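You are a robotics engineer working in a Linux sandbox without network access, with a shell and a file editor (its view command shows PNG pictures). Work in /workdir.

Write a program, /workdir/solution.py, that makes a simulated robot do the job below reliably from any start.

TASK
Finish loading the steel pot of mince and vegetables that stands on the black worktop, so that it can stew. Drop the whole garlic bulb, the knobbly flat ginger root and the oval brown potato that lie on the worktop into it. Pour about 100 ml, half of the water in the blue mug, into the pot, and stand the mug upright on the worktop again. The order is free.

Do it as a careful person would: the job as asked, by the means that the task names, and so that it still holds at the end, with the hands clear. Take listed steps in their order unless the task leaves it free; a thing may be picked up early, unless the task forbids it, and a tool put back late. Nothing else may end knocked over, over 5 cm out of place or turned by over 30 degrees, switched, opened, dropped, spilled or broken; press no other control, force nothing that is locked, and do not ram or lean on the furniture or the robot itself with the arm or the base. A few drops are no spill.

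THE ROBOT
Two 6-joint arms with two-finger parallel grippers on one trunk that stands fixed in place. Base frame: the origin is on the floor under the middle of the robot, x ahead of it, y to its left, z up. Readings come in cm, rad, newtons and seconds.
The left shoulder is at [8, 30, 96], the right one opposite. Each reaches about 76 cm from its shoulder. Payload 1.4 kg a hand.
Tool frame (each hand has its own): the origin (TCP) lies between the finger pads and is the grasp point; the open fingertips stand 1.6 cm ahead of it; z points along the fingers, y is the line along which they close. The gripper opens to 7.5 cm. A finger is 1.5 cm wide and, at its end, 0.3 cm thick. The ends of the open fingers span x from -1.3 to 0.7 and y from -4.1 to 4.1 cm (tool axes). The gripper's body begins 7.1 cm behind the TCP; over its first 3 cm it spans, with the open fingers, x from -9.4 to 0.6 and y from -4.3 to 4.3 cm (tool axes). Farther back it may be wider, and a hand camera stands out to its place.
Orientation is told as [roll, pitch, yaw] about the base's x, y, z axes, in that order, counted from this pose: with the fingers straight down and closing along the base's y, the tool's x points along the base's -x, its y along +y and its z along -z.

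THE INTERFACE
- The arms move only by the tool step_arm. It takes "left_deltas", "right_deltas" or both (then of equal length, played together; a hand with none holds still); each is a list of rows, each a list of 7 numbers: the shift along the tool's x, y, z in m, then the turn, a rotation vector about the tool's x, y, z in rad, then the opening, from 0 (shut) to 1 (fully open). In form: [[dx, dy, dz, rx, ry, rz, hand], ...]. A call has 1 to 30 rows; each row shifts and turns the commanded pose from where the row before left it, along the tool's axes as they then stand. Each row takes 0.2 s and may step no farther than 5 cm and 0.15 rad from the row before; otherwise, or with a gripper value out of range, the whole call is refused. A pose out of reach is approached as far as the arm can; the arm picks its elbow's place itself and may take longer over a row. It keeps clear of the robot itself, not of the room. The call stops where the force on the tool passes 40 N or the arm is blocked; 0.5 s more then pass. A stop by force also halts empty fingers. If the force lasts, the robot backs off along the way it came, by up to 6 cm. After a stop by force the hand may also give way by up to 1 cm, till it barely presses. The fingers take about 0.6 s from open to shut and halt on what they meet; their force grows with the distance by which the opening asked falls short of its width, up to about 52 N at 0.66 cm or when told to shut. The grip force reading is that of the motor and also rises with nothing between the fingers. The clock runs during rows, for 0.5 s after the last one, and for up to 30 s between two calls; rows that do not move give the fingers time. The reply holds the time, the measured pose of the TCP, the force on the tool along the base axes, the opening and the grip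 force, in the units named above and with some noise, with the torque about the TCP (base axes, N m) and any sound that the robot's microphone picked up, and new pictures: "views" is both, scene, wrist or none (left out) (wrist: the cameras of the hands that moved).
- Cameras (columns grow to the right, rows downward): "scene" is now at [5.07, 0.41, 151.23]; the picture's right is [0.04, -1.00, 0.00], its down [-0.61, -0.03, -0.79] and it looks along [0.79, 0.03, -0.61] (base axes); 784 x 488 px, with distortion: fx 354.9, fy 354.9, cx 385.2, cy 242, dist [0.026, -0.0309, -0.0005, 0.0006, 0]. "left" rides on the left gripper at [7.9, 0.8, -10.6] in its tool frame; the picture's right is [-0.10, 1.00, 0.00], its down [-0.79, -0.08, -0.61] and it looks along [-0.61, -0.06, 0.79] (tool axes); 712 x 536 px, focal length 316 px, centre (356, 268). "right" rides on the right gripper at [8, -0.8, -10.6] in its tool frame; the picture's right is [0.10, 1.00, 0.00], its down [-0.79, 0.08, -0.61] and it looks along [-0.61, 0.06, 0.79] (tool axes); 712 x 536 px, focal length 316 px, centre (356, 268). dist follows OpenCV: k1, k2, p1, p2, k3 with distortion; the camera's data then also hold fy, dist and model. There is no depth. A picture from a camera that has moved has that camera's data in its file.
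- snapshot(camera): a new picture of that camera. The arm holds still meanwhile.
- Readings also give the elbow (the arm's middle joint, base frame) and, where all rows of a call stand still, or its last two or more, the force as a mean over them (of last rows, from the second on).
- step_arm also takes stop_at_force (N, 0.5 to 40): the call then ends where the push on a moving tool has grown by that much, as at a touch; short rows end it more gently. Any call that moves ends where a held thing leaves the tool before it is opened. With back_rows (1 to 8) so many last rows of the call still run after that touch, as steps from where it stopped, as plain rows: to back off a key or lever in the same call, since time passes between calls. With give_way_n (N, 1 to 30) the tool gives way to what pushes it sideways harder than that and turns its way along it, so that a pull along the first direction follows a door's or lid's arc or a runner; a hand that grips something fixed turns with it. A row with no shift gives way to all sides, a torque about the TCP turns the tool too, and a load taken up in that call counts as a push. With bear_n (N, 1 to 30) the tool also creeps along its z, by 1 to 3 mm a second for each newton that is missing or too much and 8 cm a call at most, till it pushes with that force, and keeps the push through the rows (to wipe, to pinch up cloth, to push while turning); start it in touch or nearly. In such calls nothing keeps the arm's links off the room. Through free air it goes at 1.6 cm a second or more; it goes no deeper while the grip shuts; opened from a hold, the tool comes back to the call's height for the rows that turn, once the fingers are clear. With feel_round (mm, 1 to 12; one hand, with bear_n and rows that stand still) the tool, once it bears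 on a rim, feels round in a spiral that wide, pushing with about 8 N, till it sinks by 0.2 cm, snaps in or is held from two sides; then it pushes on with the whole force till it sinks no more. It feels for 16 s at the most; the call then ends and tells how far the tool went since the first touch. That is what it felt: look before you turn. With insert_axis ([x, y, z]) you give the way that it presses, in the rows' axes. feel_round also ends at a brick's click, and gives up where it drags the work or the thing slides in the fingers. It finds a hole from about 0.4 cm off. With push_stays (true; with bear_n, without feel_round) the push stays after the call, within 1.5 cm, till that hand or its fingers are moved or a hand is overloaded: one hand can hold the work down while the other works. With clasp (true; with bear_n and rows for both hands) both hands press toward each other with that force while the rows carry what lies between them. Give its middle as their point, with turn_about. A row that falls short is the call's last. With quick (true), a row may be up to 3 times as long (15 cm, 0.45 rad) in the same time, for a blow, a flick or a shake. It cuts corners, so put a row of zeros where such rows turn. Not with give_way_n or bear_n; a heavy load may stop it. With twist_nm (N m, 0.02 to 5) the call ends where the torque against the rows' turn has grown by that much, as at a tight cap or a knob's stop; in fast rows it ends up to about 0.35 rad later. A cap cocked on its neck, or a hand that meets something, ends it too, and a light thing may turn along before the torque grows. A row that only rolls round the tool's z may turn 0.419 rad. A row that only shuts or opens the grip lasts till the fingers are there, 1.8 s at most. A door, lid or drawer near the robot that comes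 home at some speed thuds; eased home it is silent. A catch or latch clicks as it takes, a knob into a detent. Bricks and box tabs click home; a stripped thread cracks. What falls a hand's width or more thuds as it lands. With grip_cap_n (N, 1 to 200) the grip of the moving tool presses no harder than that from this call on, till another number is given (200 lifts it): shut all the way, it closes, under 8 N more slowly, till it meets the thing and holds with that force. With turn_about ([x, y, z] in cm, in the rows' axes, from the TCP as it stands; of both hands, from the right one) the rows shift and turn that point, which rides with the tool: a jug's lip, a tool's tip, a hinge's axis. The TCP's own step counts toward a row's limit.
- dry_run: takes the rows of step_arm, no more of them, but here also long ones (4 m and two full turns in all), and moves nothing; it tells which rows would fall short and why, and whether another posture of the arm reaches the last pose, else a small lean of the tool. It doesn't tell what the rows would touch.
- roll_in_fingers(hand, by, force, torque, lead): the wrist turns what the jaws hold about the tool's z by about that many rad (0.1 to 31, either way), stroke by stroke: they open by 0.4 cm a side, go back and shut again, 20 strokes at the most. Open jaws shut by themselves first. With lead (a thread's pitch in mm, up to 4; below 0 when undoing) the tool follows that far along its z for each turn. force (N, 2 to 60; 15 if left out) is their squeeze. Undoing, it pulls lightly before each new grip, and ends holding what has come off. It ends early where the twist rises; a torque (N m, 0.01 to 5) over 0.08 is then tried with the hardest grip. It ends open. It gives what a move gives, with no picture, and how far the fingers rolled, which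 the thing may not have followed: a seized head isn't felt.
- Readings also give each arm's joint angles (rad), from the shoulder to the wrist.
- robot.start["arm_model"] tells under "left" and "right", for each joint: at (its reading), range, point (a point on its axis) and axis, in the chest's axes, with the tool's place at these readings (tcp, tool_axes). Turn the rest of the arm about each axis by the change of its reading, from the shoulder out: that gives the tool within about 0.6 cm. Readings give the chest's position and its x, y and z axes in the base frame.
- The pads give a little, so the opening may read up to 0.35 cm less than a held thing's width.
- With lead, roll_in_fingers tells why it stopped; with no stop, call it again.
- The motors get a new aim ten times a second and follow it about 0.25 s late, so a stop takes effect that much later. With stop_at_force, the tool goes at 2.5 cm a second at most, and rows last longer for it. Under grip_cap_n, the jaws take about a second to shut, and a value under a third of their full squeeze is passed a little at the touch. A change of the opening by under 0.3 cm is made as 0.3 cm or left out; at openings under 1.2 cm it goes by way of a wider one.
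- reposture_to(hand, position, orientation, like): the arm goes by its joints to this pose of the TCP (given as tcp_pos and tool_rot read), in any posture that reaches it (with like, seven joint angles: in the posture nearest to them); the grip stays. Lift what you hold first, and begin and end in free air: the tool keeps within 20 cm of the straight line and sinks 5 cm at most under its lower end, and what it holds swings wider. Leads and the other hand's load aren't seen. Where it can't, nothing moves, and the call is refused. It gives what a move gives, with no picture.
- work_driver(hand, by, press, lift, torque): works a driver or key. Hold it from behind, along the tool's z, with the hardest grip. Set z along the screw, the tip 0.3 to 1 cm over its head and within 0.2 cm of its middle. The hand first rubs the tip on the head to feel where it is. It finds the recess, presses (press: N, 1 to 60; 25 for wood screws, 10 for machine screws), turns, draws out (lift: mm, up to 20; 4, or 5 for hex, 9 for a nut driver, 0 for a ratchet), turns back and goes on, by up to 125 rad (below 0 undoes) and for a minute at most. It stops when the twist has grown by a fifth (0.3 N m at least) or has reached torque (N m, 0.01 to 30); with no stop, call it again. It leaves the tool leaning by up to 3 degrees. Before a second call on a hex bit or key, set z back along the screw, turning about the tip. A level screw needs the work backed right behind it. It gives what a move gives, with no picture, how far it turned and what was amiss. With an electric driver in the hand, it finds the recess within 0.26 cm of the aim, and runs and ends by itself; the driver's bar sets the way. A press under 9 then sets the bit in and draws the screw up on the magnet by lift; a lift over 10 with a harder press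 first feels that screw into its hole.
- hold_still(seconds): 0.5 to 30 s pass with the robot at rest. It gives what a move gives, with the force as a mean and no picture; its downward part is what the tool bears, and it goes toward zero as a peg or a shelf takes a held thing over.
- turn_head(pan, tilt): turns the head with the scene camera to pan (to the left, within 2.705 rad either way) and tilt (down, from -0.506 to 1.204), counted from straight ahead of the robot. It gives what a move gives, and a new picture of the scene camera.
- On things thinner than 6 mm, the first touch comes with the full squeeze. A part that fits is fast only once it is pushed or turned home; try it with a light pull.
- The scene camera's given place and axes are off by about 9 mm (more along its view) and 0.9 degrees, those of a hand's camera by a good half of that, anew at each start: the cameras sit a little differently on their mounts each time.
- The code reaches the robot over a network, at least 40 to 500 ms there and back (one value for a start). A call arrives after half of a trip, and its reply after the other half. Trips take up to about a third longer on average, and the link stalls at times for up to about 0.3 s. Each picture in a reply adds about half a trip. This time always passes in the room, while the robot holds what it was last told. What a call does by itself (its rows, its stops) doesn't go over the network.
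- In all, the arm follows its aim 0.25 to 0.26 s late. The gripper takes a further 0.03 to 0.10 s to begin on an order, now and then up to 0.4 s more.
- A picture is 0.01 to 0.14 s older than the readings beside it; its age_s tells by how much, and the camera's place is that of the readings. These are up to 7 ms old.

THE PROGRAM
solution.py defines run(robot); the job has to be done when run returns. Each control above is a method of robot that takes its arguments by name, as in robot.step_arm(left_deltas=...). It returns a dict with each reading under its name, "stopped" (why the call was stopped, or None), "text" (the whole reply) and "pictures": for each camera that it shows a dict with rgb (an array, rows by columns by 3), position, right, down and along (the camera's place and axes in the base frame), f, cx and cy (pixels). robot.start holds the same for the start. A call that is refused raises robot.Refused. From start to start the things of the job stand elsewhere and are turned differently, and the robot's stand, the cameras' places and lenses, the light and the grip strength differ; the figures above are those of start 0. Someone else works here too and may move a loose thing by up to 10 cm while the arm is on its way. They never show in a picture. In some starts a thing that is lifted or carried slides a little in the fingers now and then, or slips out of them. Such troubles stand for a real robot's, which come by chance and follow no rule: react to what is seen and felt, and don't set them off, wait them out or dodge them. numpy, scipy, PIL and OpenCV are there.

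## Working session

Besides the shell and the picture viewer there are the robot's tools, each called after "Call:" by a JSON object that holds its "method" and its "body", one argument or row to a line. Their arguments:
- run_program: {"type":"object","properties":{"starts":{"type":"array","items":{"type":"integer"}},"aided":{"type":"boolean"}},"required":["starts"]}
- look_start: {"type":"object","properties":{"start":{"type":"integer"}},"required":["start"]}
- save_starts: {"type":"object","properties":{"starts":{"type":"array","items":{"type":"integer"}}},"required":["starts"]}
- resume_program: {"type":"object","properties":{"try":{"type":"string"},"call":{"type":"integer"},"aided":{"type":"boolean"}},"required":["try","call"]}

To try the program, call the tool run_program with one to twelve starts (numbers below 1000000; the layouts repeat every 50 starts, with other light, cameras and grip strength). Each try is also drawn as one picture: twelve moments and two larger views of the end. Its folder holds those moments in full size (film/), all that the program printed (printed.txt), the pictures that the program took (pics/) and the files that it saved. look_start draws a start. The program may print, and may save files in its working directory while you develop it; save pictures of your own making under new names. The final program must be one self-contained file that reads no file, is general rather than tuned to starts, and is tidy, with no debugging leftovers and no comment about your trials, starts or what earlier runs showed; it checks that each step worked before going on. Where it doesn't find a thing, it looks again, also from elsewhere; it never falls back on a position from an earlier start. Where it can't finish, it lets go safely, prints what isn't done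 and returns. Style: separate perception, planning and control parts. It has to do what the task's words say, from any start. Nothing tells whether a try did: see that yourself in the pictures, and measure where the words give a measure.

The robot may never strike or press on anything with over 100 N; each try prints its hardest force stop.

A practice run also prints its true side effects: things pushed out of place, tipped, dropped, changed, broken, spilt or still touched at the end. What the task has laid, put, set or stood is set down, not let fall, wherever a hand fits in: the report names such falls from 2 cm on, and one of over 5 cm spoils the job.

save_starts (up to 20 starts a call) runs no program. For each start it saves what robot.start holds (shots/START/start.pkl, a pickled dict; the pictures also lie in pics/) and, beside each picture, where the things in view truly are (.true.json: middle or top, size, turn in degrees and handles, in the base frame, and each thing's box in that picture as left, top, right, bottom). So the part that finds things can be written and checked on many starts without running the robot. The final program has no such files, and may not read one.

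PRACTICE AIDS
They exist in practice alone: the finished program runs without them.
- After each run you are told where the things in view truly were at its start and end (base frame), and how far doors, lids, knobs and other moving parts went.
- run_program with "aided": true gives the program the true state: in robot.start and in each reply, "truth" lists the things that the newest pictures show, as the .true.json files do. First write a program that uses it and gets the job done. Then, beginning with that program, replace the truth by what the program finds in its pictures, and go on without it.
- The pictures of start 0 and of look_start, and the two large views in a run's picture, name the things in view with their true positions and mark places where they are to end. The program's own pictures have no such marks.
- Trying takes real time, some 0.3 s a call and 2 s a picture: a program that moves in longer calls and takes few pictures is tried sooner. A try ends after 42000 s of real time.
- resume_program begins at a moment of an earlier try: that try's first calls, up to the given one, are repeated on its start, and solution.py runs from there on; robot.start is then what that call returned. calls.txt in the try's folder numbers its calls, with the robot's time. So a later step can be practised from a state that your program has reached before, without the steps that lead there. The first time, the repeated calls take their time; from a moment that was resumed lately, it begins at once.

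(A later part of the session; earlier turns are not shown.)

```bash
cd /workdir; cat src/40_perception.py
```

```text
# ======================================================================================
# Perception
# ======================================================================================

MAP_STEP = 0.25


class View:
    """A picture without distortion, the camera's pose (right, down, along) and colour maps of it."""

    def __init__(self, picture):
        self.focal = np.array([picture["f"], picture.get("fy", picture["f"])], float)
        self.centre = np.array([picture["cx"], picture["cy"]], float)
        rgb = np.ascontiguousarray(picture["rgb"])
        if picture.get("dist") is not None:
            lens = np.vstack([np.c_[np.diag(self.focal), self.centre], UP])
            rgb = cv2.undistort(rgb, lens, np.array(picture["dist"], float))
        self.rgb = cv2.GaussianBlur(rgb.astype(np.float32), (0, 0), 0.6)
        axes = np.array([picture["right"], picture["down"], picture["along"]], float).T
        self.camera = Pose(np.array(picture["position"], float), Rotation.from_matrix(axes).as_matrix())
        self.hidden = np.zeros(rgb.shape[:2], bool)

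    @property
    def eye(self):
        return self.camera.position

    def project(self, points):
        local = (points - self.eye) @ self.camera.axes
        return local[..., :2] / np.maximum(local[..., 2:], 0.1) * self.focal + self.centre

    def rays(self, pixels):
        flat = (pixels - self.centre) / self.focal
        return unit(np.concatenate([flat, np.ones_like(flat[..., :1])], -1) @ self.camera.axes.T)

    def covered(self, points):
        """The pixels inside the convex outline of these points."""
        mask = np.zeros(self.hidden.shape, np.uint8)
        corners = np.clip(self.project(points), -4000, 4000).astype(np.int32)
        return cv2.fillConvexPoly(mask, cv2.convexHull(corners), 1) > 0

    def lookup(self, image, points):
        """The image's values where the points show, and 0 where they are out of sight."""
        padded = np.pad(np.where(self.hidden, 0, image).astype(np.float32), 1)
        pixels = np.clip(self.project(points) + 1.5, 0, np.array(padded.shape[::-1]) - 1).astype(int)
        return padded[pixels[..., 1], pixels[..., 0]]

    def sample(self, image, pixels):
        """The image's values between pixels, and NaN where they are out of sight."""
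        return ndimage.map_coordinates(np.where(self.hidden, np.nan, image), [pixels[..., 1], pixels[..., 0]],
                                       order=1, mode="constant", cval=np.nan)

    def sees(self, points):
        return self.lookup(~self.hidden, points) > 0

    @cached_property
    def tints(self):
        """Redness and yellowness: log ratios of the channels, counted from the room's greys."""
        logs = np.log(self.rgb + 6)
        tints = logs[..., :2] - logs[..., 1:]
        grey = (self.rgb[..., 1] > 50) & (np.abs(tints).max(-1) < 0.25) & ~self.hidden
        return np.moveaxis(tints - (np.median(tints[grey], 0) if grey.any() else 0), -1, 0)

    @cached_property
    def brightness(self):
        return np.log(self.rgb[..., 0] + 25)

    @cached_property
    def blueness(self):
        return 2 * (self.rgb[..., 2] - self.rgb[..., 0]) / (self.rgb[..., 2] + self.rgb[..., 0] + 25)

    def likeness(self, colour):
        """For each pixel, from -1 to 1, how well it has the colour."""
        red, yellow = self.tints
        dark, bright = np.percentile(self.brightness[~self.hidden], [12, 85])
        light = ramp(self.brightness, dark, bright)
        if colour == "tan":
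            match = ramp(light, 0.1, 0.3) * ramp(yellow, 0.17, 0.3) * ramp(yellow, 0.95, 0.75) * ramp(red, 0.02, 0.1)
        elif colour == "white":
            match = ramp(light, 0.3, 0.55) * ramp(np.abs(yellow), 0.25, 0.15) * ramp(np.abs(red), 0.2, 0.12)
        elif colour == "yellow":
            match = ramp(light, 0.3, 0.5) * ramp(yellow, 0.75, 1.0) * ramp(np.abs(red - 0.1), 0.25, 0.15)
        elif colour == "blue":
            match = ramp(-red - yellow, 0.3, 0.7)
        else:
            match = ramp(cv2.GaussianBlur(np.abs(red - cv2.GaussianBlur(red, (0, 0), 2.5)), (0, 0), 2), 0.03, 0.08)
        return 2 * match - 1


def hide_hand(view, tool, opening):
    """Mark the pixels of a hand camera's view that the hand itself takes up."""
    half = opening / 2
    finger = np.array([(0.75, -0.05, 1.65), (0.75, 0.4, 1.65), (-1.3, -0.05, 1.65), (0.7, 2.7, -5.9),
                       (0.7, 0.0, -6.5), (-9.0, 0.0, -6.0), (0.7, 1.6, -7.2)])
    rail = max(4.6, 6.0 - half)
    parts = [(finger + half * LEFT) * [1, side, 1] for side in (-1, 1)]
    parts.append(np.array([(x, y, z) for x in (0.7, -9.4) for y in (-rail, rail) for z in (-6.0, -12.0)]))
    hand = np.any([view.covered(tool.carry(part)) for part in parts], 0)
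    view.hidden = view.hidden | ndimage.binary_dilation(hand, iterations=3)


def camera_mount(view, tool):
    """The hand camera's pose on the open hand, from where the fingertips show against a light wall."""
    mount = tool.inverse() @ view.camera
    rays = []
    for side in (-1, 1):
        expected = view.project(tool.carry(FINGER_APEX[None] * [1, side, 1]))[0]
        left, top = expected.astype(int) - 36
        patch = view.rgb[top:top + 80, left:left + 72].mean(-1)
        wall, finger = np.median(patch[:8]), np.percentile(patch[-10:], 10)
        labels, count = ndimage.label(patch < (wall + finger) / 2)
        if wall < 1.5 * finger or count == 0:
            return None
        rows, columns = np.nonzero(labels == 1 + np.bincount(labels[-1], minlength=count + 1)[1:].argmax())
        apex = np.array([left + columns[rows <= rows.min() + 2].mean(), top + rows.min() - 0.5])
        rays.append(tool.axes.T @ view.rays(apex))
    reach = np.linalg.lstsq(np.c_[-rays[0], rays[1]], 2 * FINGER_APEX[1] * LEFT, rcond=None)[0]
    position = FINGER_APEX * [1, 0, 1] - (rays[0] * reach[0] + rays[1] * reach[1]) / 2
    return Pose(position, mount.axes) if length(position - mount.position) < 2.5 else None


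def straight_edges(view):
    """For each straight edge, the normal of the plane through it and the camera, and its length."""
    grey = view.rgb.mean(-1)
    contrast = np.log(cv2.GaussianBlur(grey, (0, 0), 0.4) + 25) - np.log(cv2.GaussianBlur(grey, (0, 0), 12) + 25)
    found = cv2.createLineSegmentDetector().detect(np.clip(128 + 260 * contrast, 0, 255).astype(np.uint8))[0]
    ends = np.zeros((0, 2, 2)) if found is None else found.reshape(-1, 2, 2).astype(float)
    shunned = ndimage.binary_dilation(view.hidden | (view.blueness > 0.6), iterations=4)
    shunned[:3] = shunned[-3:] = shunned[:, :3] = shunned[:, -3:] = True
    probes = np.array([[0.8, 0.2], [0.5, 0.5], [0.2, 0.8]]) @ ends
    pixels = np.clip(probes, 0, np.array(grey.shape[::-1]) - 1).astype(int)
    lengths = length(ends[:, 0] - ends[:, 1])
    keep = (lengths > 18) & ~shunned[pixels[..., 1], pixels[..., 0]].any(1)
    return unit(np.cross(view.rays(ends[keep, 0]), view.rays(ends[keep, 1]))), lengths[keep]


def room_correction(view, doubt):
    """The turn that lines the picture's edges (tiles, cupboards) up with the base axes.

    doubt is the spread of the error expected. Returns the rotation vector and its covariance.
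    """
    normals, lengths = straight_edges(view)
    trials = np.stack(combinations(*[np.linspace(-2.6, 2.6, 17) * doubt] * 3), -1)
    misses = np.abs(np.einsum("kij,nj->kni", rotation(trials), normals)).min(-1, initial=1)
    support = (np.minimum(lengths, 120) * np.exp(-(misses / (0.008 + 0.12 * doubt)) ** 2)).sum(-1)
    correction = trials[np.argmax(support - 25 * dot(trials, trials) / doubt ** 2)]
    noise = np.hypot(0.002, 0.25 / lengths)
    for tolerance in (0.015, 0.01, 0.008, 0.006, 0.006, 0.006):
        corrected = normals @ rotation(correction).T
        along = np.eye(3)[np.abs(corrected).argmin(-1)]
        miss, slope = dot(corrected, along), np.cross(corrected, along)
        weight = 1 / (noise * (1 + miss ** 2 / (tolerance ** 2 + noise ** 2))) ** 2
        information = (slope.T * weight) @ slope
        step = np.linalg.solve(information + np.eye(3) / doubt ** 2,
                               slope.T @ (weight * miss) + correction / doubt ** 2)
        correction = rotation_vector(rotation(-step) @ rotation(correction))
    return correction, 4 * np.linalg.inv(information + np.eye(3))


def ball_outline(view, thing):
    """Points round each ball as the camera sees it, their outward directions, and which are on the outline."""
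    centres, radii = thing.balls[:, :3] - view.eye, thing.balls[:, 3]
    sight = unit(centres)[:, None]
    side = unit(np.cross(sight, view.camera.axes[:, 1]))
    angles = round_angles(28)[:, None]
    sine = np.minimum(radii / length(centres), 0.9)[:, None, None]
    outward = (np.cos(angles) * side + np.sin(angles) * np.cross(sight, side)) * np.sqrt(1 - sine ** 2) - sight * sine
    points = (centres[:, None] + radii[:, None, None] * outward).reshape(-1, 3)
    gaps = np.sqrt(np.maximum(dot(centres, centres) - (unit(points) @ centres.T) ** 2, 0)) - radii
    return points + view.eye, outward.reshape(-1, 3), gaps.min(-1) > -0.02


def rim_outline(view, thing, radius, height):
    """A circle round a vessel's axis, in the same form as ball_outline."""
    radial = bearing(round_angles(72)) @ thing.pose.axes.T
    points = thing.position + height * thing.pose.z + radius * radial
    outward = unit(np.cross(np.cross(thing.pose.z, radial), points - view.eye))
    return points, outward * np.sign(dot(outward, radial))[:, None], np.ones(72, bool)


def wall_outline(view, mug):
    """The two straight sides of the mug, in the same form as ball_outline."""
    axis = mug.pose.z
    toward = view.eye - mug.position - axis * dot(view.eye - mug.position, axis)
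    cosine = min(MUG.radius / length(toward), 0.95)
    sides = np.repeat([-1.0, 1.0], 14)[:, None] * np.cross(axis, unit(toward))
    outward = cosine * unit(toward) + math.sqrt(1 - cosine ** 2) * sides
    depths = np.tile(np.linspace(0.8, 7.0, 14), 2)[:, None]
    return mug.top - depths * axis + (MUG.radius - 0.021 * depths) * outward, outward, np.ones(28, bool)


def outlines(view, thing):
    """A thing's outlines, each with the image that is higher inside of it than outside."""
    if thing.shape is POT:
        return [(view.brightness, rim_outline(view, thing, POT.radius - 0.1, POT.height - 0.25))]
    if thing.shape is MUG:
        return [(view.brightness, rim_outline(view, thing, MUG_WHITE_RADIUS, MUG.height)),
                (view.blueness, wall_outline(view, thing))]
    return [(view.brightness, ball_outline(view, thing))]


def blue_outlines(view, mug):
    """The borders of the mug's blue outer wall, which stay clear in any light: sides, foot and near rim."""
    toward = bearing(round_angles(72)) @ mug.pose.axes.T @ unit(view.eye - mug.top)
    rim, inward, _ = rim_outline(view, mug, MUG_WHITE_RADIUS, MUG.height)
    foot, outward, _ = rim_outline(view, mug, *MUG_FOOT)
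    borders = [wall_outline(view, mug), (rim, -inward, toward > 0.4), (foot, outward, toward > 0.4)]
    return [(view.blueness, border) for border in borders]


def find_edges(view, image, pixels, normals, reach):
    """Along each normal, where within reach the image falls most steeply, and by how much."""
    steps = np.arange(-reach - 1, reach + 1.01, 0.5)
    profiles = view.sample(image, pixels[:, None] + normals[:, None] * steps[:, None])
    falls, steps = np.nan_to_num(profiles[:, :-2] - profiles[:, 2:]), steps[1:-1]
    best = (falls * (1 - 0.3 * (steps / reach) ** 2))[:, 1:-1].argmax(-1) + 1
    before, peak, after = (falls[np.arange(len(best)), best + k] for k in (-1, 0, 1))
    fraction = np.clip((before - after) / np.minimum(before - 2 * peak + after, -1e-6), -1, 1)
    return pixels + normals * (steps[best] + 0.25 * fraction)[:, None], peak


def standing_freedoms(shape, shift):
    """A standing thing may shift and, unless it is round, turn about the upright."""
    return np.diag([shift, shift, shift, 0, 0, 0.3])[[0, 1, 2] if shape.is_round else [0, 1, 2, 5]]


def fit_outline(view, thing, freedoms, reaches, outlines=outlines):
    """Move a thing till its outline lies on the picture's edges.

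    Each row of freedoms is a likely step: a shift and a turn about the thing's foot. reaches are the
    shrinking distances within which edges are sought. Returns the thing and the share of outline that fits.
    """
    def moved(values):
        change = values @ freedoms
        return Thing(thing.shape, Pose(thing.position + change[:3], rotation(change[3:]) @ thing.pose.axes))

    pixel = max(dot(thing.top - view.eye, view.camera.z), 5.0) / view.focal[0]
    values, share = np.zeros(len(freedoms)), 0.0
    for reach in reaches:
        reach = max(reach / pixel, 1.5)
        targets = []
        for image, (points, outward, shown) in outlines(view, moved(values)):
            shown = shown & view.sees(points)
            pixels = view.project(points[shown])
            normals = unit(view.project(points[shown] + 0.1 * outward[shown]) - pixels)
            edges, strength = find_edges(view, image, pixels, normals, reach)
            targets.append((shown, edges, normals, ramp(strength, 0.02, 0.15)))
        weights = np.concatenate([target[3] for target in targets])
        if weights.sum() < 12:
            return thing, 0.0

        def misses(trial):
            return np.concatenate([dot(view.project(outline[0][shown]) - edges, normals)
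                                   for (_, outline), (shown, edges, normals, _) in
                                   zip(outlines(view, moved(trial)), targets)])

        scale = max(reach / 4, 0.5)
        values = least_squares(lambda trial: np.r_[misses(trial) * weights / scale, trial], values,
                               loss="soft_l1" if reach > 8 else "cauchy", max_nfev=12).x
        share = np.mean(np.exp(-(misses(values) / max(1.0, 0.15 / pixel)) ** 2) * (weights > 0.3))
    return moved(values), share


def probes(view, thing, margin):
    """Points that should show the thing's colour and points that should not, margin from its outline."""
    if thing.shape is POT:
        ring = [rim_outline(view, thing, radius, POT.height)[0] for radius in (13.4, 14.2 + margin, 12.6 - margin)]
        return ring[0], np.vstack(ring[1:])
    if thing.shape is MUG:
        toward = azimuth(thing.pose.axes.T @ (view.eye - thing.position))
        near = bearing(toward + np.linspace(-0.9, 0.9, 9))
        sides, outward, _ = (part[::2] for part in wall_outline(view, thing))
        blue = thing.pose.carry(np.vstack([3.9 * near + (9.4 - 1.3 * margin) * UP, 3.6 * near + 1.5 * margin * UP]))
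        other = thing.pose.carry(np.vstack([(3.6 - margin) * bearing(round_angles(18)) + MUG.height * UP,
                                            3.7 * near - 1.5 * margin * UP]))
        low = dot(thing.top - sides, thing.pose.z) > 2.5
        return np.vstack([blue, (sides - margin * outward)[low]]), np.vstack([other, sides + margin * outward])
    points, outward, shown = ball_outline(view, thing)
    stride = max(1, shown.sum() // 36)
    points, outward = points[shown][::stride], outward[shown][::stride]
    return np.vstack([points - margin * outward, thing.balls[:, :3]]), points + margin * outward


def best_placing(view, image, things, spans, step, margin):
    """Try each thing at shifts within spans; the one that best matches the image, and how well (up to 1)."""
    shifts = np.stack(combinations(*[np.arange(-int(span / step), int(span / step) + 1) * step for span in spans]), -1)
    best = (things[0], -1.0)
    for thing in things:
        inner, outer = probes(view, thing, margin)
        values = view.lookup(image, np.vstack([inner, outer]) + shifts[:, None])
        scores = (values[:, :len(inner)].mean(-1) - values[:, len(inner):].mean(-1)) / 2
        index = np.argmax(scores - 0.002 * length(shifts))
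        if scores[index] > best[1]:
            best = (Thing(thing.shape, thing.pose.shifted(shifts[index])), float(scores[index]))
    return best


def colour_spots(view, image, height, size, count, allowed=None):
    """Places on the worktop over which the image has its strongest patches of about this size."""
    x, y = np.meshgrid(np.arange(25.0, 100.0, 0.5), np.arange(-80.0, 65.0, 0.5), indexing="ij")
    places = np.stack([x, y, np.full_like(x, WORKTOP_Z)], -1)
    seen = np.maximum(view.lookup(image, places + height * UP), 0)
    patches = ndimage.gaussian_filter(seen, 0.6 * size) - 0.8 * ndimage.gaussian_filter(seen, 1.6 * size)
    peaks = (patches == ndimage.maximum_filter(patches, int(2 * size))) & (patches > 0.08)
    if allowed is not None:
        peaks &= allowed(places)
    return places[peaks][np.argsort(-patches[peaks])[:count]]


def vessel_pixels(view, vessel, grow=0.0):
    return view.covered(np.vstack([rim_outline(view, vessel, vessel.shape.radius + grow, height)[0]
                                   for height in (0.0, vessel.shape.height)]))


def with_handles(view, vessel, beside, before):
    """The vessel turned so that its handles lie where they show, beside its body or before it."""
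    body = vessel_pixels(view, vessel, 0.2)
    yaws = round_angles(120)
    points = Pose(vessel.position, about(UP, yaws)).carry(vessel.shape.balls[:, :3])
    in_front = dot(points - vessel.position, level_part(view.eye - vessel.position)) > 0
    scores = view.lookup(np.where(body, 0, beside), points) + in_front * view.lookup(np.where(body, before, 0), points)
    best = np.argmax(ndimage.gaussian_filter1d(scores.sum(-1), 1.0, mode="wrap"))
    return standing(vessel.shape, vessel.position, yaws[best])


def with_mug_handle(view, mug):
    """The handle is blue like the body, but paler."""
    blue = view.likeness("blue")
    wall = vessel_pixels(view, mug) & (blue > 0.9) & ~view.hidden
    if not wall.any():
        return mug
    paler = ramp(np.median(view.blueness[wall]) - view.blueness, 0.1, 0.3) * (blue > 0)
    return with_handles(view, mug, blue, 1.3 * paler - 0.3)


def ridges(view):
    """From -1 to 1, how much brighter each pixel is than its surroundings."""
    fine = cv2.GaussianBlur(view.brightness, (0, 0), 0.8) - cv2.GaussianBlur(view.brightness, (0, 0), 4.0)
    return np.clip(fine / 0.15, -1, 1)


def fit_on_worktop(view, thing):
    """Fit a thing seen from afar, then slide it along the line of sight till it stands on the worktop."""
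    thing, share = fit_outline(view, thing, standing_freedoms(thing.shape, 1.5), (0.7, 0.4, 0.3))
    sight = thing.top - view.eye
    return Thing(thing.shape, thing.pose.shifted(sight * (WORKTOP_Z - thing.position[2]) / sight[2])), share


def find_pot(view):
    """The pot, found by its speckled filling and its bright rim, or None."""
    bright = ridges(view)
    for spot in colour_spots(view, view.likeness("speckled"), POT.filled_to, 16.0, 3):
        trials = [standing(POT, spot + nearer * unit(view.eye - spot)) for nearer in (-4, -2, 0, 2, 4)]
        pot, score = best_placing(view, bright, trials, (8, 6, 0), 0.35, 0.4)
        if score > 0.3:
            pot, share = fit_on_worktop(view, pot)
            if share > 0.5:
                wire = 2 * ramp(ndimage.maximum_filter(bright, 3), 0.2, 0.8) - 1
                return with_handles(view, pot, wire, np.minimum(wire, 0.5))
    return None


def pot_has_moved(view, pot):
    """Whether the pot's rim, which an arm may partly hide, shows somewhere else than it did."""
    found, score = best_placing(view, ridges(view), [pot], (11, 11, 0), 0.35, 0.4)
    return score > 0.2 and length(found.position - pot.position) > 1.5


def patches_in_pot(view, pot, colour):
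    """A map, in steps of MAP_STEP round the pot's middle, of smooth light patches on its filling."""
    steps = np.arange(-POT.radius, POT.radius, MAP_STEP)
    offsets = np.stack(np.meshgrid(steps, steps, [POT.filled_to + 2.0], indexing="ij"), -1)[:, :, 0]
    places = pot.position + offsets
    at_rim = places + (view.eye - places) * (pot.top - places)[..., 2:] / (view.eye - places)[..., 2:]
    inside = (length(offsets[..., :2]) < POT.radius - 1.5) & (length(at_rim - pot.top) < POT.radius - 1.3)
    light = view.lookup(view.brightness, places)
    smooth = view.lookup(np.minimum(view.likeness(colour), -view.likeness("speckled")), places) > 0
    return inside & smooth & (light > np.percentile(light[inside], 40) + 0.2)


def find_new_in_pot(before, after, food, pot):
    """The food, if a patch of its colour has appeared in the pot from one map to the other, or None."""
    new = ndimage.binary_opening(after & ~ndimage.binary_dilation(before), np.ones((4, 4)))
    if new.sum() * MAP_STEP ** 2 < 3.0:
        return None
    x, y = np.median(np.argwhere(new), 0) * MAP_STEP - POT.radius
    return standing(food, pot.position + [x, y, POT.filled_to - 1.0])


def find_mug(view):
    blue = view.likeness("blue")
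    placings = [best_placing(view, blue, [standing(MUG, spot)], (5, 4, 0), 0.3, 0.5)
                for spot in colour_spots(view, blue, 4.0, 7.0, 4)]
    for mug, score in sorted(placings, key=lambda placing: -placing[1]):
        if score > 0.55:
            mug, share = fit_on_worktop(view, mug)
            if share > 0.4:
                return with_mug_handle(view, mug)
    return None


def find_bottle(view):
    """The oil bottle, found by its yellow label; it only matters as something to keep clear of."""
    spots = colour_spots(view, view.likeness("yellow"), 9.5, 7.0, 1)
    return standing(BOTTLE, spots[0] + 3.5 * unit(level_part(spots[0] - view.eye))) if len(spots) else None


def find_food(view, food, pot, others):
    """The food as it lies on the worktop, near the pot and clear of the other things, or None."""
    image = view.likeness(food.colour)
    for vessel in (thing for thing in [pot, *others] if thing.shape.radius):
        image = np.where(view.covered(rim_outline(view, vessel, vessel.shape.radius, vessel.shape.height)[0]), 0, image)

    def allowed(places):
        distance = length(places - pot.position)
        free = [length(places - thing.position) > 3.0 + thing.shape.radius for thing in others]
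        return np.all([distance > POT.radius, distance < 52.0, *free], 0)

    ways = [(food, [0.0], 0.0)] if food.is_round else [
        (shape, yaws, odds) for shape, odds in ((food, 0.0), (overturned(food), -0.08))
        for yaws in round_angles(24).reshape(2, 12)]
    placings = [(*best_placing(view, image, [standing(shape, spot, yaw) for yaw in yaws], (1.6, 1.6, 0), 0.4, 0.4), odds)
                for spot in colour_spots(view, image, food.height / 2, 5.5, 6, allowed) for shape, yaws, odds in ways]
    best, best_match = None, 1.3
    for thing, score, odds in sorted(placings, key=lambda placing: -placing[1])[:4]:
        thing, share = fit_on_worktop(view, thing)
        if score + share + odds > best_match:
            best, best_match = thing, score + share + odds
    return best


def find_again(view, thing, span):
    """A thing in a hand camera's view, within span of where it is expected, or None."""
    image = cv2.GaussianBlur(view.likeness(thing.shape.colour).astype(np.float32), (0, 0), 1.5)
    best, best_match = None, 0.85
    for turns in [[0.0]] if thing.shape.is_round else [[-0.25, 0.0, 0.25], [math.pi]]:
        trials = [Thing(thing.shape, Pose(thing.position, about(UP, turn) @ thing.pose.axes)) for turn in turns]
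        found, _ = best_placing(view, image, trials, (span,) * 3, 0.45, 0.55)
        found, score = best_placing(view, image, [found], (0.6,) * 3, 0.15, 0.35)
        found, share = fit_outline(view, found, standing_freedoms(thing.shape, 1.0), (0.6, 0.35, 0.2, 0.15))
        if score + share > best_match:
            best, best_match = found, score + share + 0.05
    return best


def find_held_mug(view, mug, just_taken):
    """The mug in the fingers, or None; all in the tool frame.

    Once the fingers have centred it, it can only slide off their wedge and swing about the pinch.
    """
    pinch = FINGERTIP - 1.5 * OFF_THE_FINGERS

    def freedoms(thing):
        shifts = np.eye(3) if just_taken else OFF_THE_FINGERS[None]
        turns = np.array([0.1 * LEFT, 0.03 * np.cross(LEFT, thing.pose.z)])
        return np.block([[shifts, 0 * shifts], [np.cross(turns, thing.position - pinch), turns]])

    image = cv2.GaussianBlur(view.likeness("blue").astype(np.float32), (0, 0), 1.5)
    slipped = [Thing(MUG, Pose(pinch + slide * OFF_THE_FINGERS, about(LEFT, swing)) @ mug.pose.shifted(-pinch))
               for slide, swing in zip(*combinations(np.arange(-0.6, 2.0, 0.3), np.linspace(-0.5, 0.5, 15)))]
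    best, best_share = None, 0.35
    for trial in (mug, best_placing(view, image, slipped, (0, 0, 0), 1.0, 0.35)[0]):
        found, share = fit_outline(view, trial, freedoms(trial), (0.7, 0.4, 0.25, 0.2), blue_outlines)
        if share > best_share:
            best, best_share = found, share + 0.05
    return best


def find_water(view, mug, least, most):
    """The water in the standing mug, from where its surface meets the far wall, or None."""
    angles = azimuth(mug.position - view.eye) + np.linspace(-1.2, 1.2, 80)
    depths = np.arange(depth_of_water(most), depth_of_water(least), 0.04)
    wall = mug.top + MUG_INNER_RADIUS * bearing(angles) - depths[:, None, None] * UP
    at_rim = wall + (view.eye - wall) * depths[:, None, None] / (view.eye - wall)[..., 2:]
    open_to_view = (length(at_rim - mug.top) < MUG_INNER_RADIUS - 0.2) | (depths[:, None] < 2.0)
    shade = np.where(open_to_view, view.sample(view.brightness, view.project(wall)), np.nan)
    shade = ndimage.uniform_filter1d(np.nan_to_num(shade), 3, 0) + 0 * shade
    falls = np.ma.masked_invalid(shade[:-6] - shade[6:])
    strength = np.ma.median(falls, 1).filled(0) * (falls.count(1) >= 12)
    best = int(np.argmax(strength))
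    return water_at_depth(depths[best + 3]) if strength[best] > 0.04 else None
```

```bash
cd /workdir; cat src/50_planning.py src/60_control.py
```

```text
# ======================================================================================
# Planning
# ======================================================================================

TIP_CLEARANCE = 0.45
PINCH_RADIUS = 3.35
PINCH_OPENING = 3.6
INFEASIBLE = 100.0
RANDOM = np.random.default_rng(0)


def beyond(sideways, upward):
    """Signed distance to a box's corner, from the signed distances to its side and to its top."""
    return np.hypot(np.maximum(sideways, 0), np.maximum(upward, 0)) + np.minimum(np.maximum(sideways, upward), 0)


def distance_to(thing, points):
    """Distance from each point to a standing thing; only a lower bound for points that are far off."""
    shape = thing.shape
    offsets = points - thing.position
    radial, height = np.hypot(offsets[..., 0], offsets[..., 1]), offsets[..., 2]
    distance = np.full(radial.shape, 100.0)
    if shape.radius:
        wall = beyond(np.abs(radial - shape.radius + shape.wall / 2) - shape.wall / 2, height - shape.height)
        distance = np.minimum(wall, beyond(radial - shape.radius, height - shape.filled_to))
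    if len(shape.balls):
        extent = (length(shape.balls[:, :2]) + shape.balls[:, 3]).max()
        near = (radial < extent + 7) & (height < shape.height + 7)
        to_balls = (length(points[near][:, None] - thing.balls[:, :3]) - thing.balls[:, 3]).min(-1)
        distance[near] = np.minimum(distance[near], to_balls)
    return distance


def clearance(linkage, joints, riders, things, worktop=True):
    """The least gap between the arm, with what rides on its tool, and the things and the worktop."""
    centres, radii = linkage.body(joints, riders)
    gaps = [distance_to(thing, centres) for thing in things]
    gaps.append(centres[..., 2] - WORKTOP_Z if worktop else np.full(centres.shape[:-1], 100.0))
    return (np.min(gaps, 0) - radii).min(-1)


def riders_with(opening, held=None):
    """Balls for the hand and for what it holds (a thing in the tool frame)."""
    if held is None:
        return hand_balls(opening)
    balls = carried_balls(held)
    return np.vstack([hand_balls(opening), np.c_[held.pose.carry(balls[:, :3]), balls[:, 3]]])


def shortfall(values, wanted):
    return np.maximum(wanted - values, 0)


def minimise(cost, ranges):
    """Random search that narrows round its best finds. cost takes one array for each range."""
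    low, high = np.array(ranges, float).T
    samples = RANDOM.uniform(low, high, (8000, len(low)))
    for spread in (0.12, 0.08, 0.05, 0.03, 0.015, 0.0):
        costs = cost(*samples.T)
        order = np.argsort(costs)[:16]
        best = samples[order]
        near = best[RANDOM.integers(0, 16, 500)] + spread * (high - low) * RANDOM.normal(size=(500, len(low)))
        samples = np.vstack([best, np.clip(near, low, high)])
    return best[0], costs[order[0]]


def posture_cost(linkage, joints, riders, things, least_gap, wanted_gap):
    """The cost of series of postures: INFEASIBLE or more where one is out of reach or has too little room."""
    margins = linkage.margin(joints).min(-1)
    gaps = np.zeros(len(joints))
    reached = margins > 0.02
    gaps[reached] = clearance(linkage, joints[reached], riders, things).min(-1)
    return (INFEASIBLE * ((gaps < least_gap) + 2 * ~reached + 20 * shortfall(margins, 0.02))
            + 8 * shortfall(margins, 0.15) + 2 * (shortfall(gaps, wanted_gap) / (wanted_gap - least_gap)) ** 2)


def straight_path(linkage, start, goal, count=16):
    """Postures along the straight way between two tool poses."""
    steps = np.linspace(0, 1, count)[:, None]
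    turn = rotation_vector(goal.axes @ start.axes.T)
    return linkage.joints(Pose(start.position + steps * (goal.position - start.position),
                               rotation(steps * turn) @ start.axes))


def plan_route(linkage, start, goal, riders, things, wanted=3.0, penalty=None):
    """A smooth path between two postures that keeps clear of the things; None if there is none.

    penalty(tool poses) tells how far each pose breaks a further rule; above 1 it is forbidden.
    """
    def curves(bends, count):
        t = np.linspace(0, 1, count)[:, None]
        return (start + t * (goal - start) + 3 * t * (1 - t) ** 2 * bends[..., :1, :]
                + 3 * t ** 2 * (1 - t) * bends[..., 1:, :])

    def faults(paths):
        poses = linkage.pose(paths)
        extra = np.zeros(paths.shape[:-1]) if penalty is None else penalty(poses)
        return clearance(linkage, paths, riders, things), linkage.margin(paths), extra, poses

    end_gap, end_margin = (values.min() for values in faults(np.array([start, goal]))[:2])
    best, spread = np.zeros((2, 6)), np.array([0.25, 0.3, 0.35, 0.35, 0.15, 0.15])
    for attempt in range(14):
        bends = best + spread * RANDOM.normal(size=(48, 2, 6)) * RANDOM.uniform(0.1, 1.0, (48, 1, 1))
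        bends[0] = best
        gaps, margins, extra, poses = faults(curves(bends, 26))
        costs = (3 * shortfall(gaps, wanted) ** 2 + 60 * shortfall(gaps, min(1.0, end_gap))
                 + 2000 * shortfall(margins, min(0.0, end_margin)) + 40 * extra).mean(-1)
        costs += 0.08 * length(np.diff(poses.position, axis=1)).sum(-1) + (bends ** 2).sum((1, 2))
        best, spread = bends[np.argmin(costs)], spread * 0.92
        path = curves(best, 60)
        gaps, margins, extra, _ = faults(path)
        safe = gaps.min() > min(0.6, end_gap - 0.3) and margins.min() > min(0.0, end_margin) - 0.04 and extra.max() < 1
        if safe and (attempt >= 5 or gaps.min() > wanted):
            return path
    return None


@dataclass(frozen=True, eq=False)
class Grip:
    """A way to take a thing: the tool's pose, the direction in which it backs off, and the opening."""
    pose: Pose
    retreat: np.ndarray
    opening: float
    cost: float

    def backed_off(self, distance):
        return self.pose.shifted(distance * self.retreat)


def ranked_grips(linkage, thing, others, poses, retreats, opening, costs, backs):
    """The given grips that can be reached and approached, the best first."""
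    stops = [poses.shifted(back * retreats) for back in backs] + [poses.shifted(1.2 * UP)]
    joints = np.stack([linkage.joints(stop) for stop in stops], 1)
    margins = linkage.margin(joints).min(-1)
    kept = np.flatnonzero(margins > 0.02)
    hand = hand_balls(opening)
    gaps = clearance(linkage, joints[kept], hand, others, worktop=False).min(-1)
    behind = hand if thing.shape is MUG else hand[hand[:, 2] < -3]
    own_gaps = clearance(linkage, joints[kept, :-1], behind, [thing]).min(-1)
    costs = (costs[kept] + 1.5 * shortfall(gaps, 1.6) ** 2 + 1.5 * shortfall(own_gaps, 1.0) ** 2
             + 6 * shortfall(margins[kept], 0.2) + 0.1 * joints[kept, 0, 5] ** 2 + 0.2 * joints[kept, 0, 4] ** 2)
    return [Grip(poses[kept[k]], retreats[kept[k]], opening, costs[k])
            for k in np.argsort(costs) if min(gaps[k], own_gaps[k]) > 0.05]


def food_grips(linkage, food, others):
    """Grips across a food's narrow side, as deep between the fingers as the worktop allows."""
    shape = food.shape
    along = azimuth(food.pose.axes[:, 0])
    headings = round_angles(36) if shape.is_round else along + np.array([0, math.pi])
    heading, pitch, lean = combinations(headings, np.radians(np.arange(-25, 56, 5)), np.radians(np.arange(-25, 26, 5)))
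    axes = about(UP, heading) @ about(FORWARD, lean) @ tool_axes(0.0, pitch)
    opening = min(FULL_OPENING, shape.grip_width + 2.4)
    target = food.pose.carry(np.array([shape.grip_point]))[0]
    corners = np.array([(x, side * (opening / 2 + 0.3), 0) for x in (-1, 1) for side in (-1, 1)])
    inward = np.array([-0.3, 0, -1.0])
    room = target[2] - WORKTOP_Z - TIP_CLEARANCE + (axes[:, 2] @ corners.T).min(-1)
    rise = axes[:, 2] @ inward
    depth = np.clip(room / rise, 0.3, 2.0)
    raised = shortfall(room, depth * rise)
    positions = target - turned(axes, FINGERTIP + depth[:, None] * inward) + raised[:, None] * UP
    costs = 6 * lean ** 2 + 1.5 * (pitch - 0.3) ** 2 + 4 * raised + 0.5 * shortfall(depth, 1.5)
    return ranked_grips(linkage, food, others, Pose(positions, axes), -axes[..., 2], opening, costs, (0, 2, 4.5, 7))


def mug_grips(linkage, mug, others):
    """Pinches of the mug's wall from above, one finger inside and one outside.

    The fingers are wedges, so the part of them below the rim is centred on the place that is pinched.
    """
    where, sense, pitch, depth = combinations(round_angles(48), [-1, 1], np.radians(np.arange(10, 61, 5)), [3.0, 2.4])
    heading = where + sense * math.pi / 2
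    axes = tool_axes(heading, pitch)
    ahead = 0.25 + depth / 2 * (np.tan(pitch) - np.tan(FINGER_WEDGE - pitch))
    tips = mug.top + PINCH_RADIUS * bearing(where) + ahead[:, None] * bearing(heading) - depth[:, None] * UP
    retreats = UP - np.tan(shortfall(0.2, pitch))[:, None] * bearing(heading)
    return ranked_grips(linkage, mug, others, Pose(tips - axes @ FINGERTIP, axes), retreats, PINCH_OPENING,
                        2.0 * (pitch - 0.4) ** 2 + (3.0 - depth), (0, 1.5, 3.7, 6.0))


def plan_release(linkage, held, opening, pot, things):
    """The posture that lets a held food go as low in the pot as the hand fits (or None), and its cost."""
    shape, riders = held.shape, riders_with(opening, held)
    middle = held.pose.carry(shape.height / 2 * UP[None])[0]
    extent = (length(shape.balls[:, :2]) + shape.balls[:, 3]).max()
    lowest = POT.filled_to + shape.height / 2 + 0.5
    things = [Thing(replace(POT, filled_to=POT.filled_to - 1.5), pot.pose) if thing is pot else thing for thing in things]

    def tool(radial, where, height, heading, pitch, roll):
        spots = pot.position + radial[..., None] * bearing(where) + height[..., None] * UP
        axes = tool_axes(azimuth(spots - linkage.base) + heading, pitch, roll)
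        return Pose(spots - axes @ middle, axes)

    def cost(radial, where, height, *angles):
        tools = tool(radial, where, height, *angles)
        jaw_slope = np.abs(tools.axes[:, 2, 1])
        return (height - lowest + 0.1 * radial + 2 * jaw_slope + 40 * shortfall(0.3, jaw_slope)
                + posture_cost(linkage, linkage.joints(tools)[:, None], riders, things, 0.9, 2.0))

    best, least = minimise(cost, [(0, POT.radius - POT.wall - extent - 1.0), (-4, 4), (lowest, lowest + 10),
                                  (-0.6, 0.6), (0, 1.5), (-0.8, 0.8)])
    return (linkage.joints(tool(*best)) if least < INFEASIBLE else None), least


def plan_water_view(linkage, mount, mug, things, depth_seen):
    """A posture from which the hand's camera sees about this far down the mug's inner wall, or None."""
    def eyes_and_joints(heading, pitch, roll, across, down, distance):
        axes = tool_axes(azimuth(mug.position - linkage.base) + heading, pitch, roll)
        sight = unit(np.stack([across, down, np.ones_like(down)], -1))
        eyes = mug.top - distance[..., None] * turned(axes @ mount.axes, sight)
        return eyes - mug.top, linkage.joints(Pose(eyes - axes @ mount.position, axes))

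    def cost(*values):
        eyes, joints = eyes_and_joints(*values)
        seen = 2 * MUG_INNER_RADIUS * eyes[:, 2] / np.maximum(length(level_part(eyes)) - MUG_INNER_RADIUS, 1)
        return (np.abs(seen - depth_seen) + 0.15 * length(eyes) + 0.8 * np.abs(joints[:, 4:]).sum(-1)
                + posture_cost(linkage, joints[:, None], hand_balls(FULL_OPENING), things, 2.5, 4.0))

    best, least = minimise(cost, [(-0.8, 0.8), (0, 1.4), (-2, 2), (-0.4, 0.4), (-0.5, -0.25), (15, 22)])
    return eyes_and_joints(*best)[1] if least < INFEASIBLE else None


@dataclass(frozen=True, eq=False)
class Pour:
    """Where the lip stays, the direction in which the mug tips, and the lip's angle from the handle."""
    lip: np.ndarray
    direction: float
    lip_angle: float

    def mug_pose(self, tilt):
        axes = about(bearing(self.direction + math.pi / 2), tilt) @ about(UP, self.direction - self.lip_angle)
        return Pose(self.lip - turned(axes, MUG_WHITE_RADIUS * bearing(self.lip_angle) + MUG.height * UP), axes)

    def tool(self, held, tilt):
        return self.mug_pose(tilt) @ held.pose.inverse()


def plan_pour(linkage, held, pot, things, first_tilt, last_tilt):
    """A way to tip the held mug over the pot from the first tilt to the last (or None), and its cost."""
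    pinch, riders = azimuth(held.pose.inverse().position), riders_with(1.0, held)

    def pours(radial, where, height, direction, from_pinch):
        lips = pot.top + radial[..., None] * bearing(where) + height[..., None] * UP
        return Pour(lips, direction, pinch + from_pinch)

    def cost(radial, where, height, direction, from_pinch):
        pour = pours(radial, where, height, direction, from_pinch)
        joints = np.stack([linkage.joints(pour.tool(held, np.full(len(height), tilt)))
                           for tilt in np.linspace(first_tilt, last_tilt, 3)], 1)
        landing = length(level_part(pour.lip + 2.0 * bearing(direction) - pot.position))
        heel = length(level_part(pour.lip - 8.0 * bearing(direction) - pot.position))
        return (0.25 * height + (landing / 5) ** 2 + 20 * shortfall(8.5, landing) + 0.3 * shortfall(10.0, heel)
                + np.cos(from_pinch) ** 2 + 3 * shortfall(0.2, np.cos(pour.lip_angle))
                + 0.3 * (joints[:, 1, 4:] ** 2).sum(-1) + posture_cost(linkage, joints, riders, things, 1.2, 3.0))

    best, least = minimise(cost, [(0, 9), (-4, 4), (4, 16), (0, TURN), (1.2, TURN - 1.2)])
    return (pours(*best) if least < INFEASIBLE else None), least


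def plan_carry(linkage, start, goal, held, pot, things, most_tilt):
    """A route for the held mug on which it tilts no more than this, and less till it is over the pot."""
    def overtilt(tools):
        mugs = tools @ held.pose
        tilts = angle_between(mugs.z, UP)
        outside = ramp(length(level_part(mugs.position + MUG.height * mugs.z - pot.position)), 7.0, 12.0)
        return shortfall(most_tilt, tilts) / 0.03 + 0.3 * outside * ramp(tilts, most_tilt - 0.35, most_tilt)

    return plan_route(linkage, start, goal, riders_with(1.0, held), things, 3.0, overtilt)


def plan_stand(linkage, held, home, pot, things):
    """The tool's pose that stands a held thing at its former place or, if need be, a little nearer."""
    def tools(nearer, turn):
        places = Pose(home.position - nearer[..., None] * FORWARD, about(UP, turn) @ home.pose.axes)
        return places @ held.pose.inverse()

    def cost(nearer, turn):
        joints = np.stack([linkage.joints(tools(nearer, turn).shifted(z * UP)) for z in (0.0, 2.0)], 1)
        gaps = clearance(linkage, joints[:, 0], riders_with(PINCH_OPENING, held), things, worktop=False)
        return 0.3 * nearer + turn ** 2 + 30 * shortfall(linkage.margin(joints).min(-1), 0.08) + shortfall(gaps, 2.0)

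    room = max(home.position[0] - (pot.position[0] - 8.0), 0.0)
    return tools(*minimise(cost, [(0, room), (-0.8, 0.8)])[0])


# ======================================================================================
# Control
# ======================================================================================

ROW_SECONDS = 0.2
LANDMARK_TOLERANCE = 1.7
NO_LOAD = np.zeros(4)


class Mishap(Exception):
    """A step did not work out as it should have."""


def required(value, problem):
    if value is None:
        raise Mishap(problem)
    return value


class Arm:
    """Moves one arm along planned postures, and learns from its camera where the hand truly is.

    The true joint angles differ from those read by offsets, and the scene as the head saw it is shifted
    against the arm; a Kalman filter tracks both. The soft joints are commanded ahead of the aim by what
    the load, the friction and the last error call for.
    """
    STIFFNESS = np.array([80.0, 80.0, 80.0, 10.0, 10.0, 10.0])
    FRICTION = np.radians([0.1, 0.3, 0.3, 0.3, 0.2, 0.2])

    def __init__(self, robot, side):
        self.robot, self.side = robot, side
        self.motors, self.linkage = Linkage(side), Linkage(side)
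        self.reply = robot.start
        self.command = self.read_pose
        self.opening = FULL_OPENING
        self.mount = self.read_pose.inverse() @ View(robot.start["pictures"][side]).camera
        self.offsets, self.lead, self.way = np.zeros((3, 6))
        self.doubt = np.diag(np.r_[np.radians([1.5, 1.0, 1.0, 3.0, 3.0, 3.5]), 1.0, 1.0, 0.5] ** 2)
        self.load = NO_LOAD
        self.tolerance = LANDMARK_TOLERANCE

    def reading(self, name):
        return self.reply[f"{self.side}_{name}"]

    @property
    def read_pose(self):
        axes = Rotation.from_euler("xyz", self.reading("tool_rot")).as_matrix() @ FINGERS_DOWN
        return Pose(np.array(self.reading("tcp_pos"), float), axes)

    @property
    def joints(self):
        return self.motors.joints(self.read_pose) + self.offsets

    @property
    def tool(self):
        return self.linkage.pose(self.joints)

    @property
    def width(self):
        return self.reading("width")

    def sag(self, joints, load):
        """How far a load (x, y, z in the tool frame, and kg) bends each joint."""
        point = self.linkage.pose(joints).carry(load[None, :3])[0]
        return -self.linkage.jacobian(joints, point)[2] * load[3] * 0.0981 / self.STIFFNESS

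    def play(self, poses, **options):
        """Send the tool through these commanded poses, one row for each."""
        rows = []
        for pose in poses:
            step = self.command.inverse() @ pose
            turn = rotation_vector(step.axes)
            count = max(1, math.ceil(length(step.position) / 4.5), math.ceil(length(turn) / 0.14))
            for k in range(count):
                shift = rotation(-turn * k / count) @ step.position / count / 100
                rows.append([float(value) for value in (*shift, *(turn / count), self.opening / FULL_OPENING)])
            self.command = pose
        for first in range(0, len(rows), 30):
            self.reply = self.robot.step_arm(**{f"{self.side}_deltas": rows[first:first + 30]}, **options)
            if self.reply["stopped"]:
                self.lead, self.way = np.zeros((2, 6))
                self.command = self.motors.pose(self.joints - self.offsets - self.sag(self.joints, self.load))
                raise Mishap(f"the {self.side} arm was stopped: {self.reply['stopped']}")

    def follow(self, path, speed=18.0, turn_speed=0.5, load=None, rest=0):
        """Go along a path of postures, easing in and out; the load changes to the given one on the way."""
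        poses = self.linkage.pose(path)
        turns = length(rotation_vector(poses.axes[1:] @ np.swapaxes(poses.axes[:-1], 1, 2)))
        times = np.cumsum(np.r_[0, np.maximum(length(np.diff(poses.position, axis=0)) / speed, turns / turn_speed) + 1e-6])
        load = self.load if load is None else load
        count = max(math.ceil(1.4 * times[-1] / ROW_SECONDS) + 1, 2 if load is self.load else 6)
        previous, commands = path[0], []
        for part in np.arange(1, count + 1) / count:
            eased = part - 0.7 * math.sin(TURN * part) / TURN
            joints = np.array([np.interp(eased * times[-1], times, column) for column in path.T])
            self.way = np.clip(self.way + (joints - previous) / 0.002, -1, 1)
            sag = (1 - eased) * self.sag(joints, self.load) + eased * self.sag(joints, load)
            commands.append(self.motors.pose(joints - self.offsets - sag + self.lead + self.FRICTION * self.way))
            previous = joints
        self.load = load
        self.play(commands + commands[-1:] * rest)

    def settle(self, goal, tolerance=0.2, tries=4):
        """Work off what is left of the error at a posture. Returns the remaining distance of the TCP."""
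        aim = self.linkage.pose(goal)
        for attempt in range(tries + 1):
            miss = length(self.tool.position - aim.position)
            twist = length(rotation_vector(self.tool.axes @ aim.axes.T))
            if (miss < tolerance and twist < 0.06 * tolerance) or attempt == tries:
                return miss
            error = goal - self.joints
            self.lead = np.clip(self.lead + 0.7 * error, -0.1, 0.1)
            self.follow(np.array([goal, goal]))

    def move_straight(self, goal, speed=6.0, **options):
        path = straight_path(self.linkage, self.tool, goal)
        if self.linkage.margin(path[-1]) < -0.15:
            raise Mishap(f"the {self.side} arm cannot reach that far")
        self.follow(path, speed, **options)
        return path[-1]

    def shut(self, squeeze=200.0):
        self.opening = 0.0
        self.play([self.command] * 5, grip_cap_n=squeeze)

    def open(self, opening, rows=1):
        """Open the fingers, evenly over this many rows."""
        for self.opening in np.linspace(self.width, opening, rows + 1)[1:]:
            self.play([self.command] * (1 + 2 // rows))

    def wait(self, seconds):
        self.play([self.command] * max(1, round(seconds / ROW_SECONDS)))

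    def picture(self):
        self.play([self.command], views="wrist")
        return View(self.reply["pictures"][self.side])

    def calibrate_camera(self):
        """With the open hand before the tiled wall: find the camera's mount and the hand's true bearing."""
        view = self.picture()
        mount = camera_mount(view, self.read_pose)
        if mount is not None:
            self.mount = mount
        self.level(view)
        return mount is not None

    def look(self):
        return self.level(self.picture())

    def level(self, view):
        """Correct the hand's orientation by the room's straight edges in its view, and place the view."""
        view.camera = self.tool @ self.mount
        hide_hand(view, self.tool, self.width)
        slopes = np.c_[self.linkage.jacobian(self.joints, self.tool.position)[3:], np.zeros((3, 3))]
        self.doubt[:6, :6] += np.eye(6) * 0.005 ** 2
        doubt = math.sqrt(np.trace(slopes @ self.doubt @ slopes.T) / 3)
        correction, noise = room_correction(view, doubt)
        self.learn(slopes, correction, noise + np.eye(3) * 0.004 ** 2)
        view.camera = self.tool @ self.mount
        return view

    def locate(self, view, thing):
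        """Find a standing thing in this arm's view and use it as a landmark. Returns it as seen.

        A thing that is well off its place may have been moved. Only if it is still off after the head
        has looked again is the error taken to be the arm's.
        """
        slopes = np.c_[self.linkage.jacobian(self.joints, thing.position)[:3], np.eye(3)]
        self.doubt[6:, 6:] += np.eye(3) * 0.25 ** 2
        seen = required(find_again(view, thing, 3.2), f"the {thing.shape.name} is not where it was")
        error, noise = thing.position - seen.position, np.diag([0.45, 0.45, 0.05]) ** 2
        if length(error) > self.tolerance:
            self.tolerance += LANDMARK_TOLERANCE
            self.doubt[6:, 6:] += np.eye(3) * 0.7 ** 2
            raise Mishap(f"the {thing.shape.name} is {length(error):.1f} cm from where it was")
        self.tolerance = LANDMARK_TOLERANCE
        in_view = view.camera.inverse() @ seen.pose
        self.learn(slopes, error, noise)
        view.camera = self.tool @ self.mount
        pose = view.camera @ in_view
        return standing(thing.shape, pose.position, azimuth(pose.axes[:, 0]))

    def learn(self, slopes, error, noise):
        gain = self.doubt @ slopes.T @ np.linalg.inv(slopes @ self.doubt @ slopes.T + noise)
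        change = gain @ error
        self.offsets = self.offsets + change[:6]
        self.linkage.base = self.linkage.base + change[6:]
        self.doubt = self.doubt - gain @ slopes @ self.doubt


def head_view(robot, pan, tilt):
    """A levelled picture of the scene camera."""
    view = View(robot.turn_head(pan=pan, tilt=tilt)["pictures"]["scene"])
    view.camera = Pose(view.eye, rotation(room_correction(view, 0.018)[0]) @ view.camera.axes)
    return view
```

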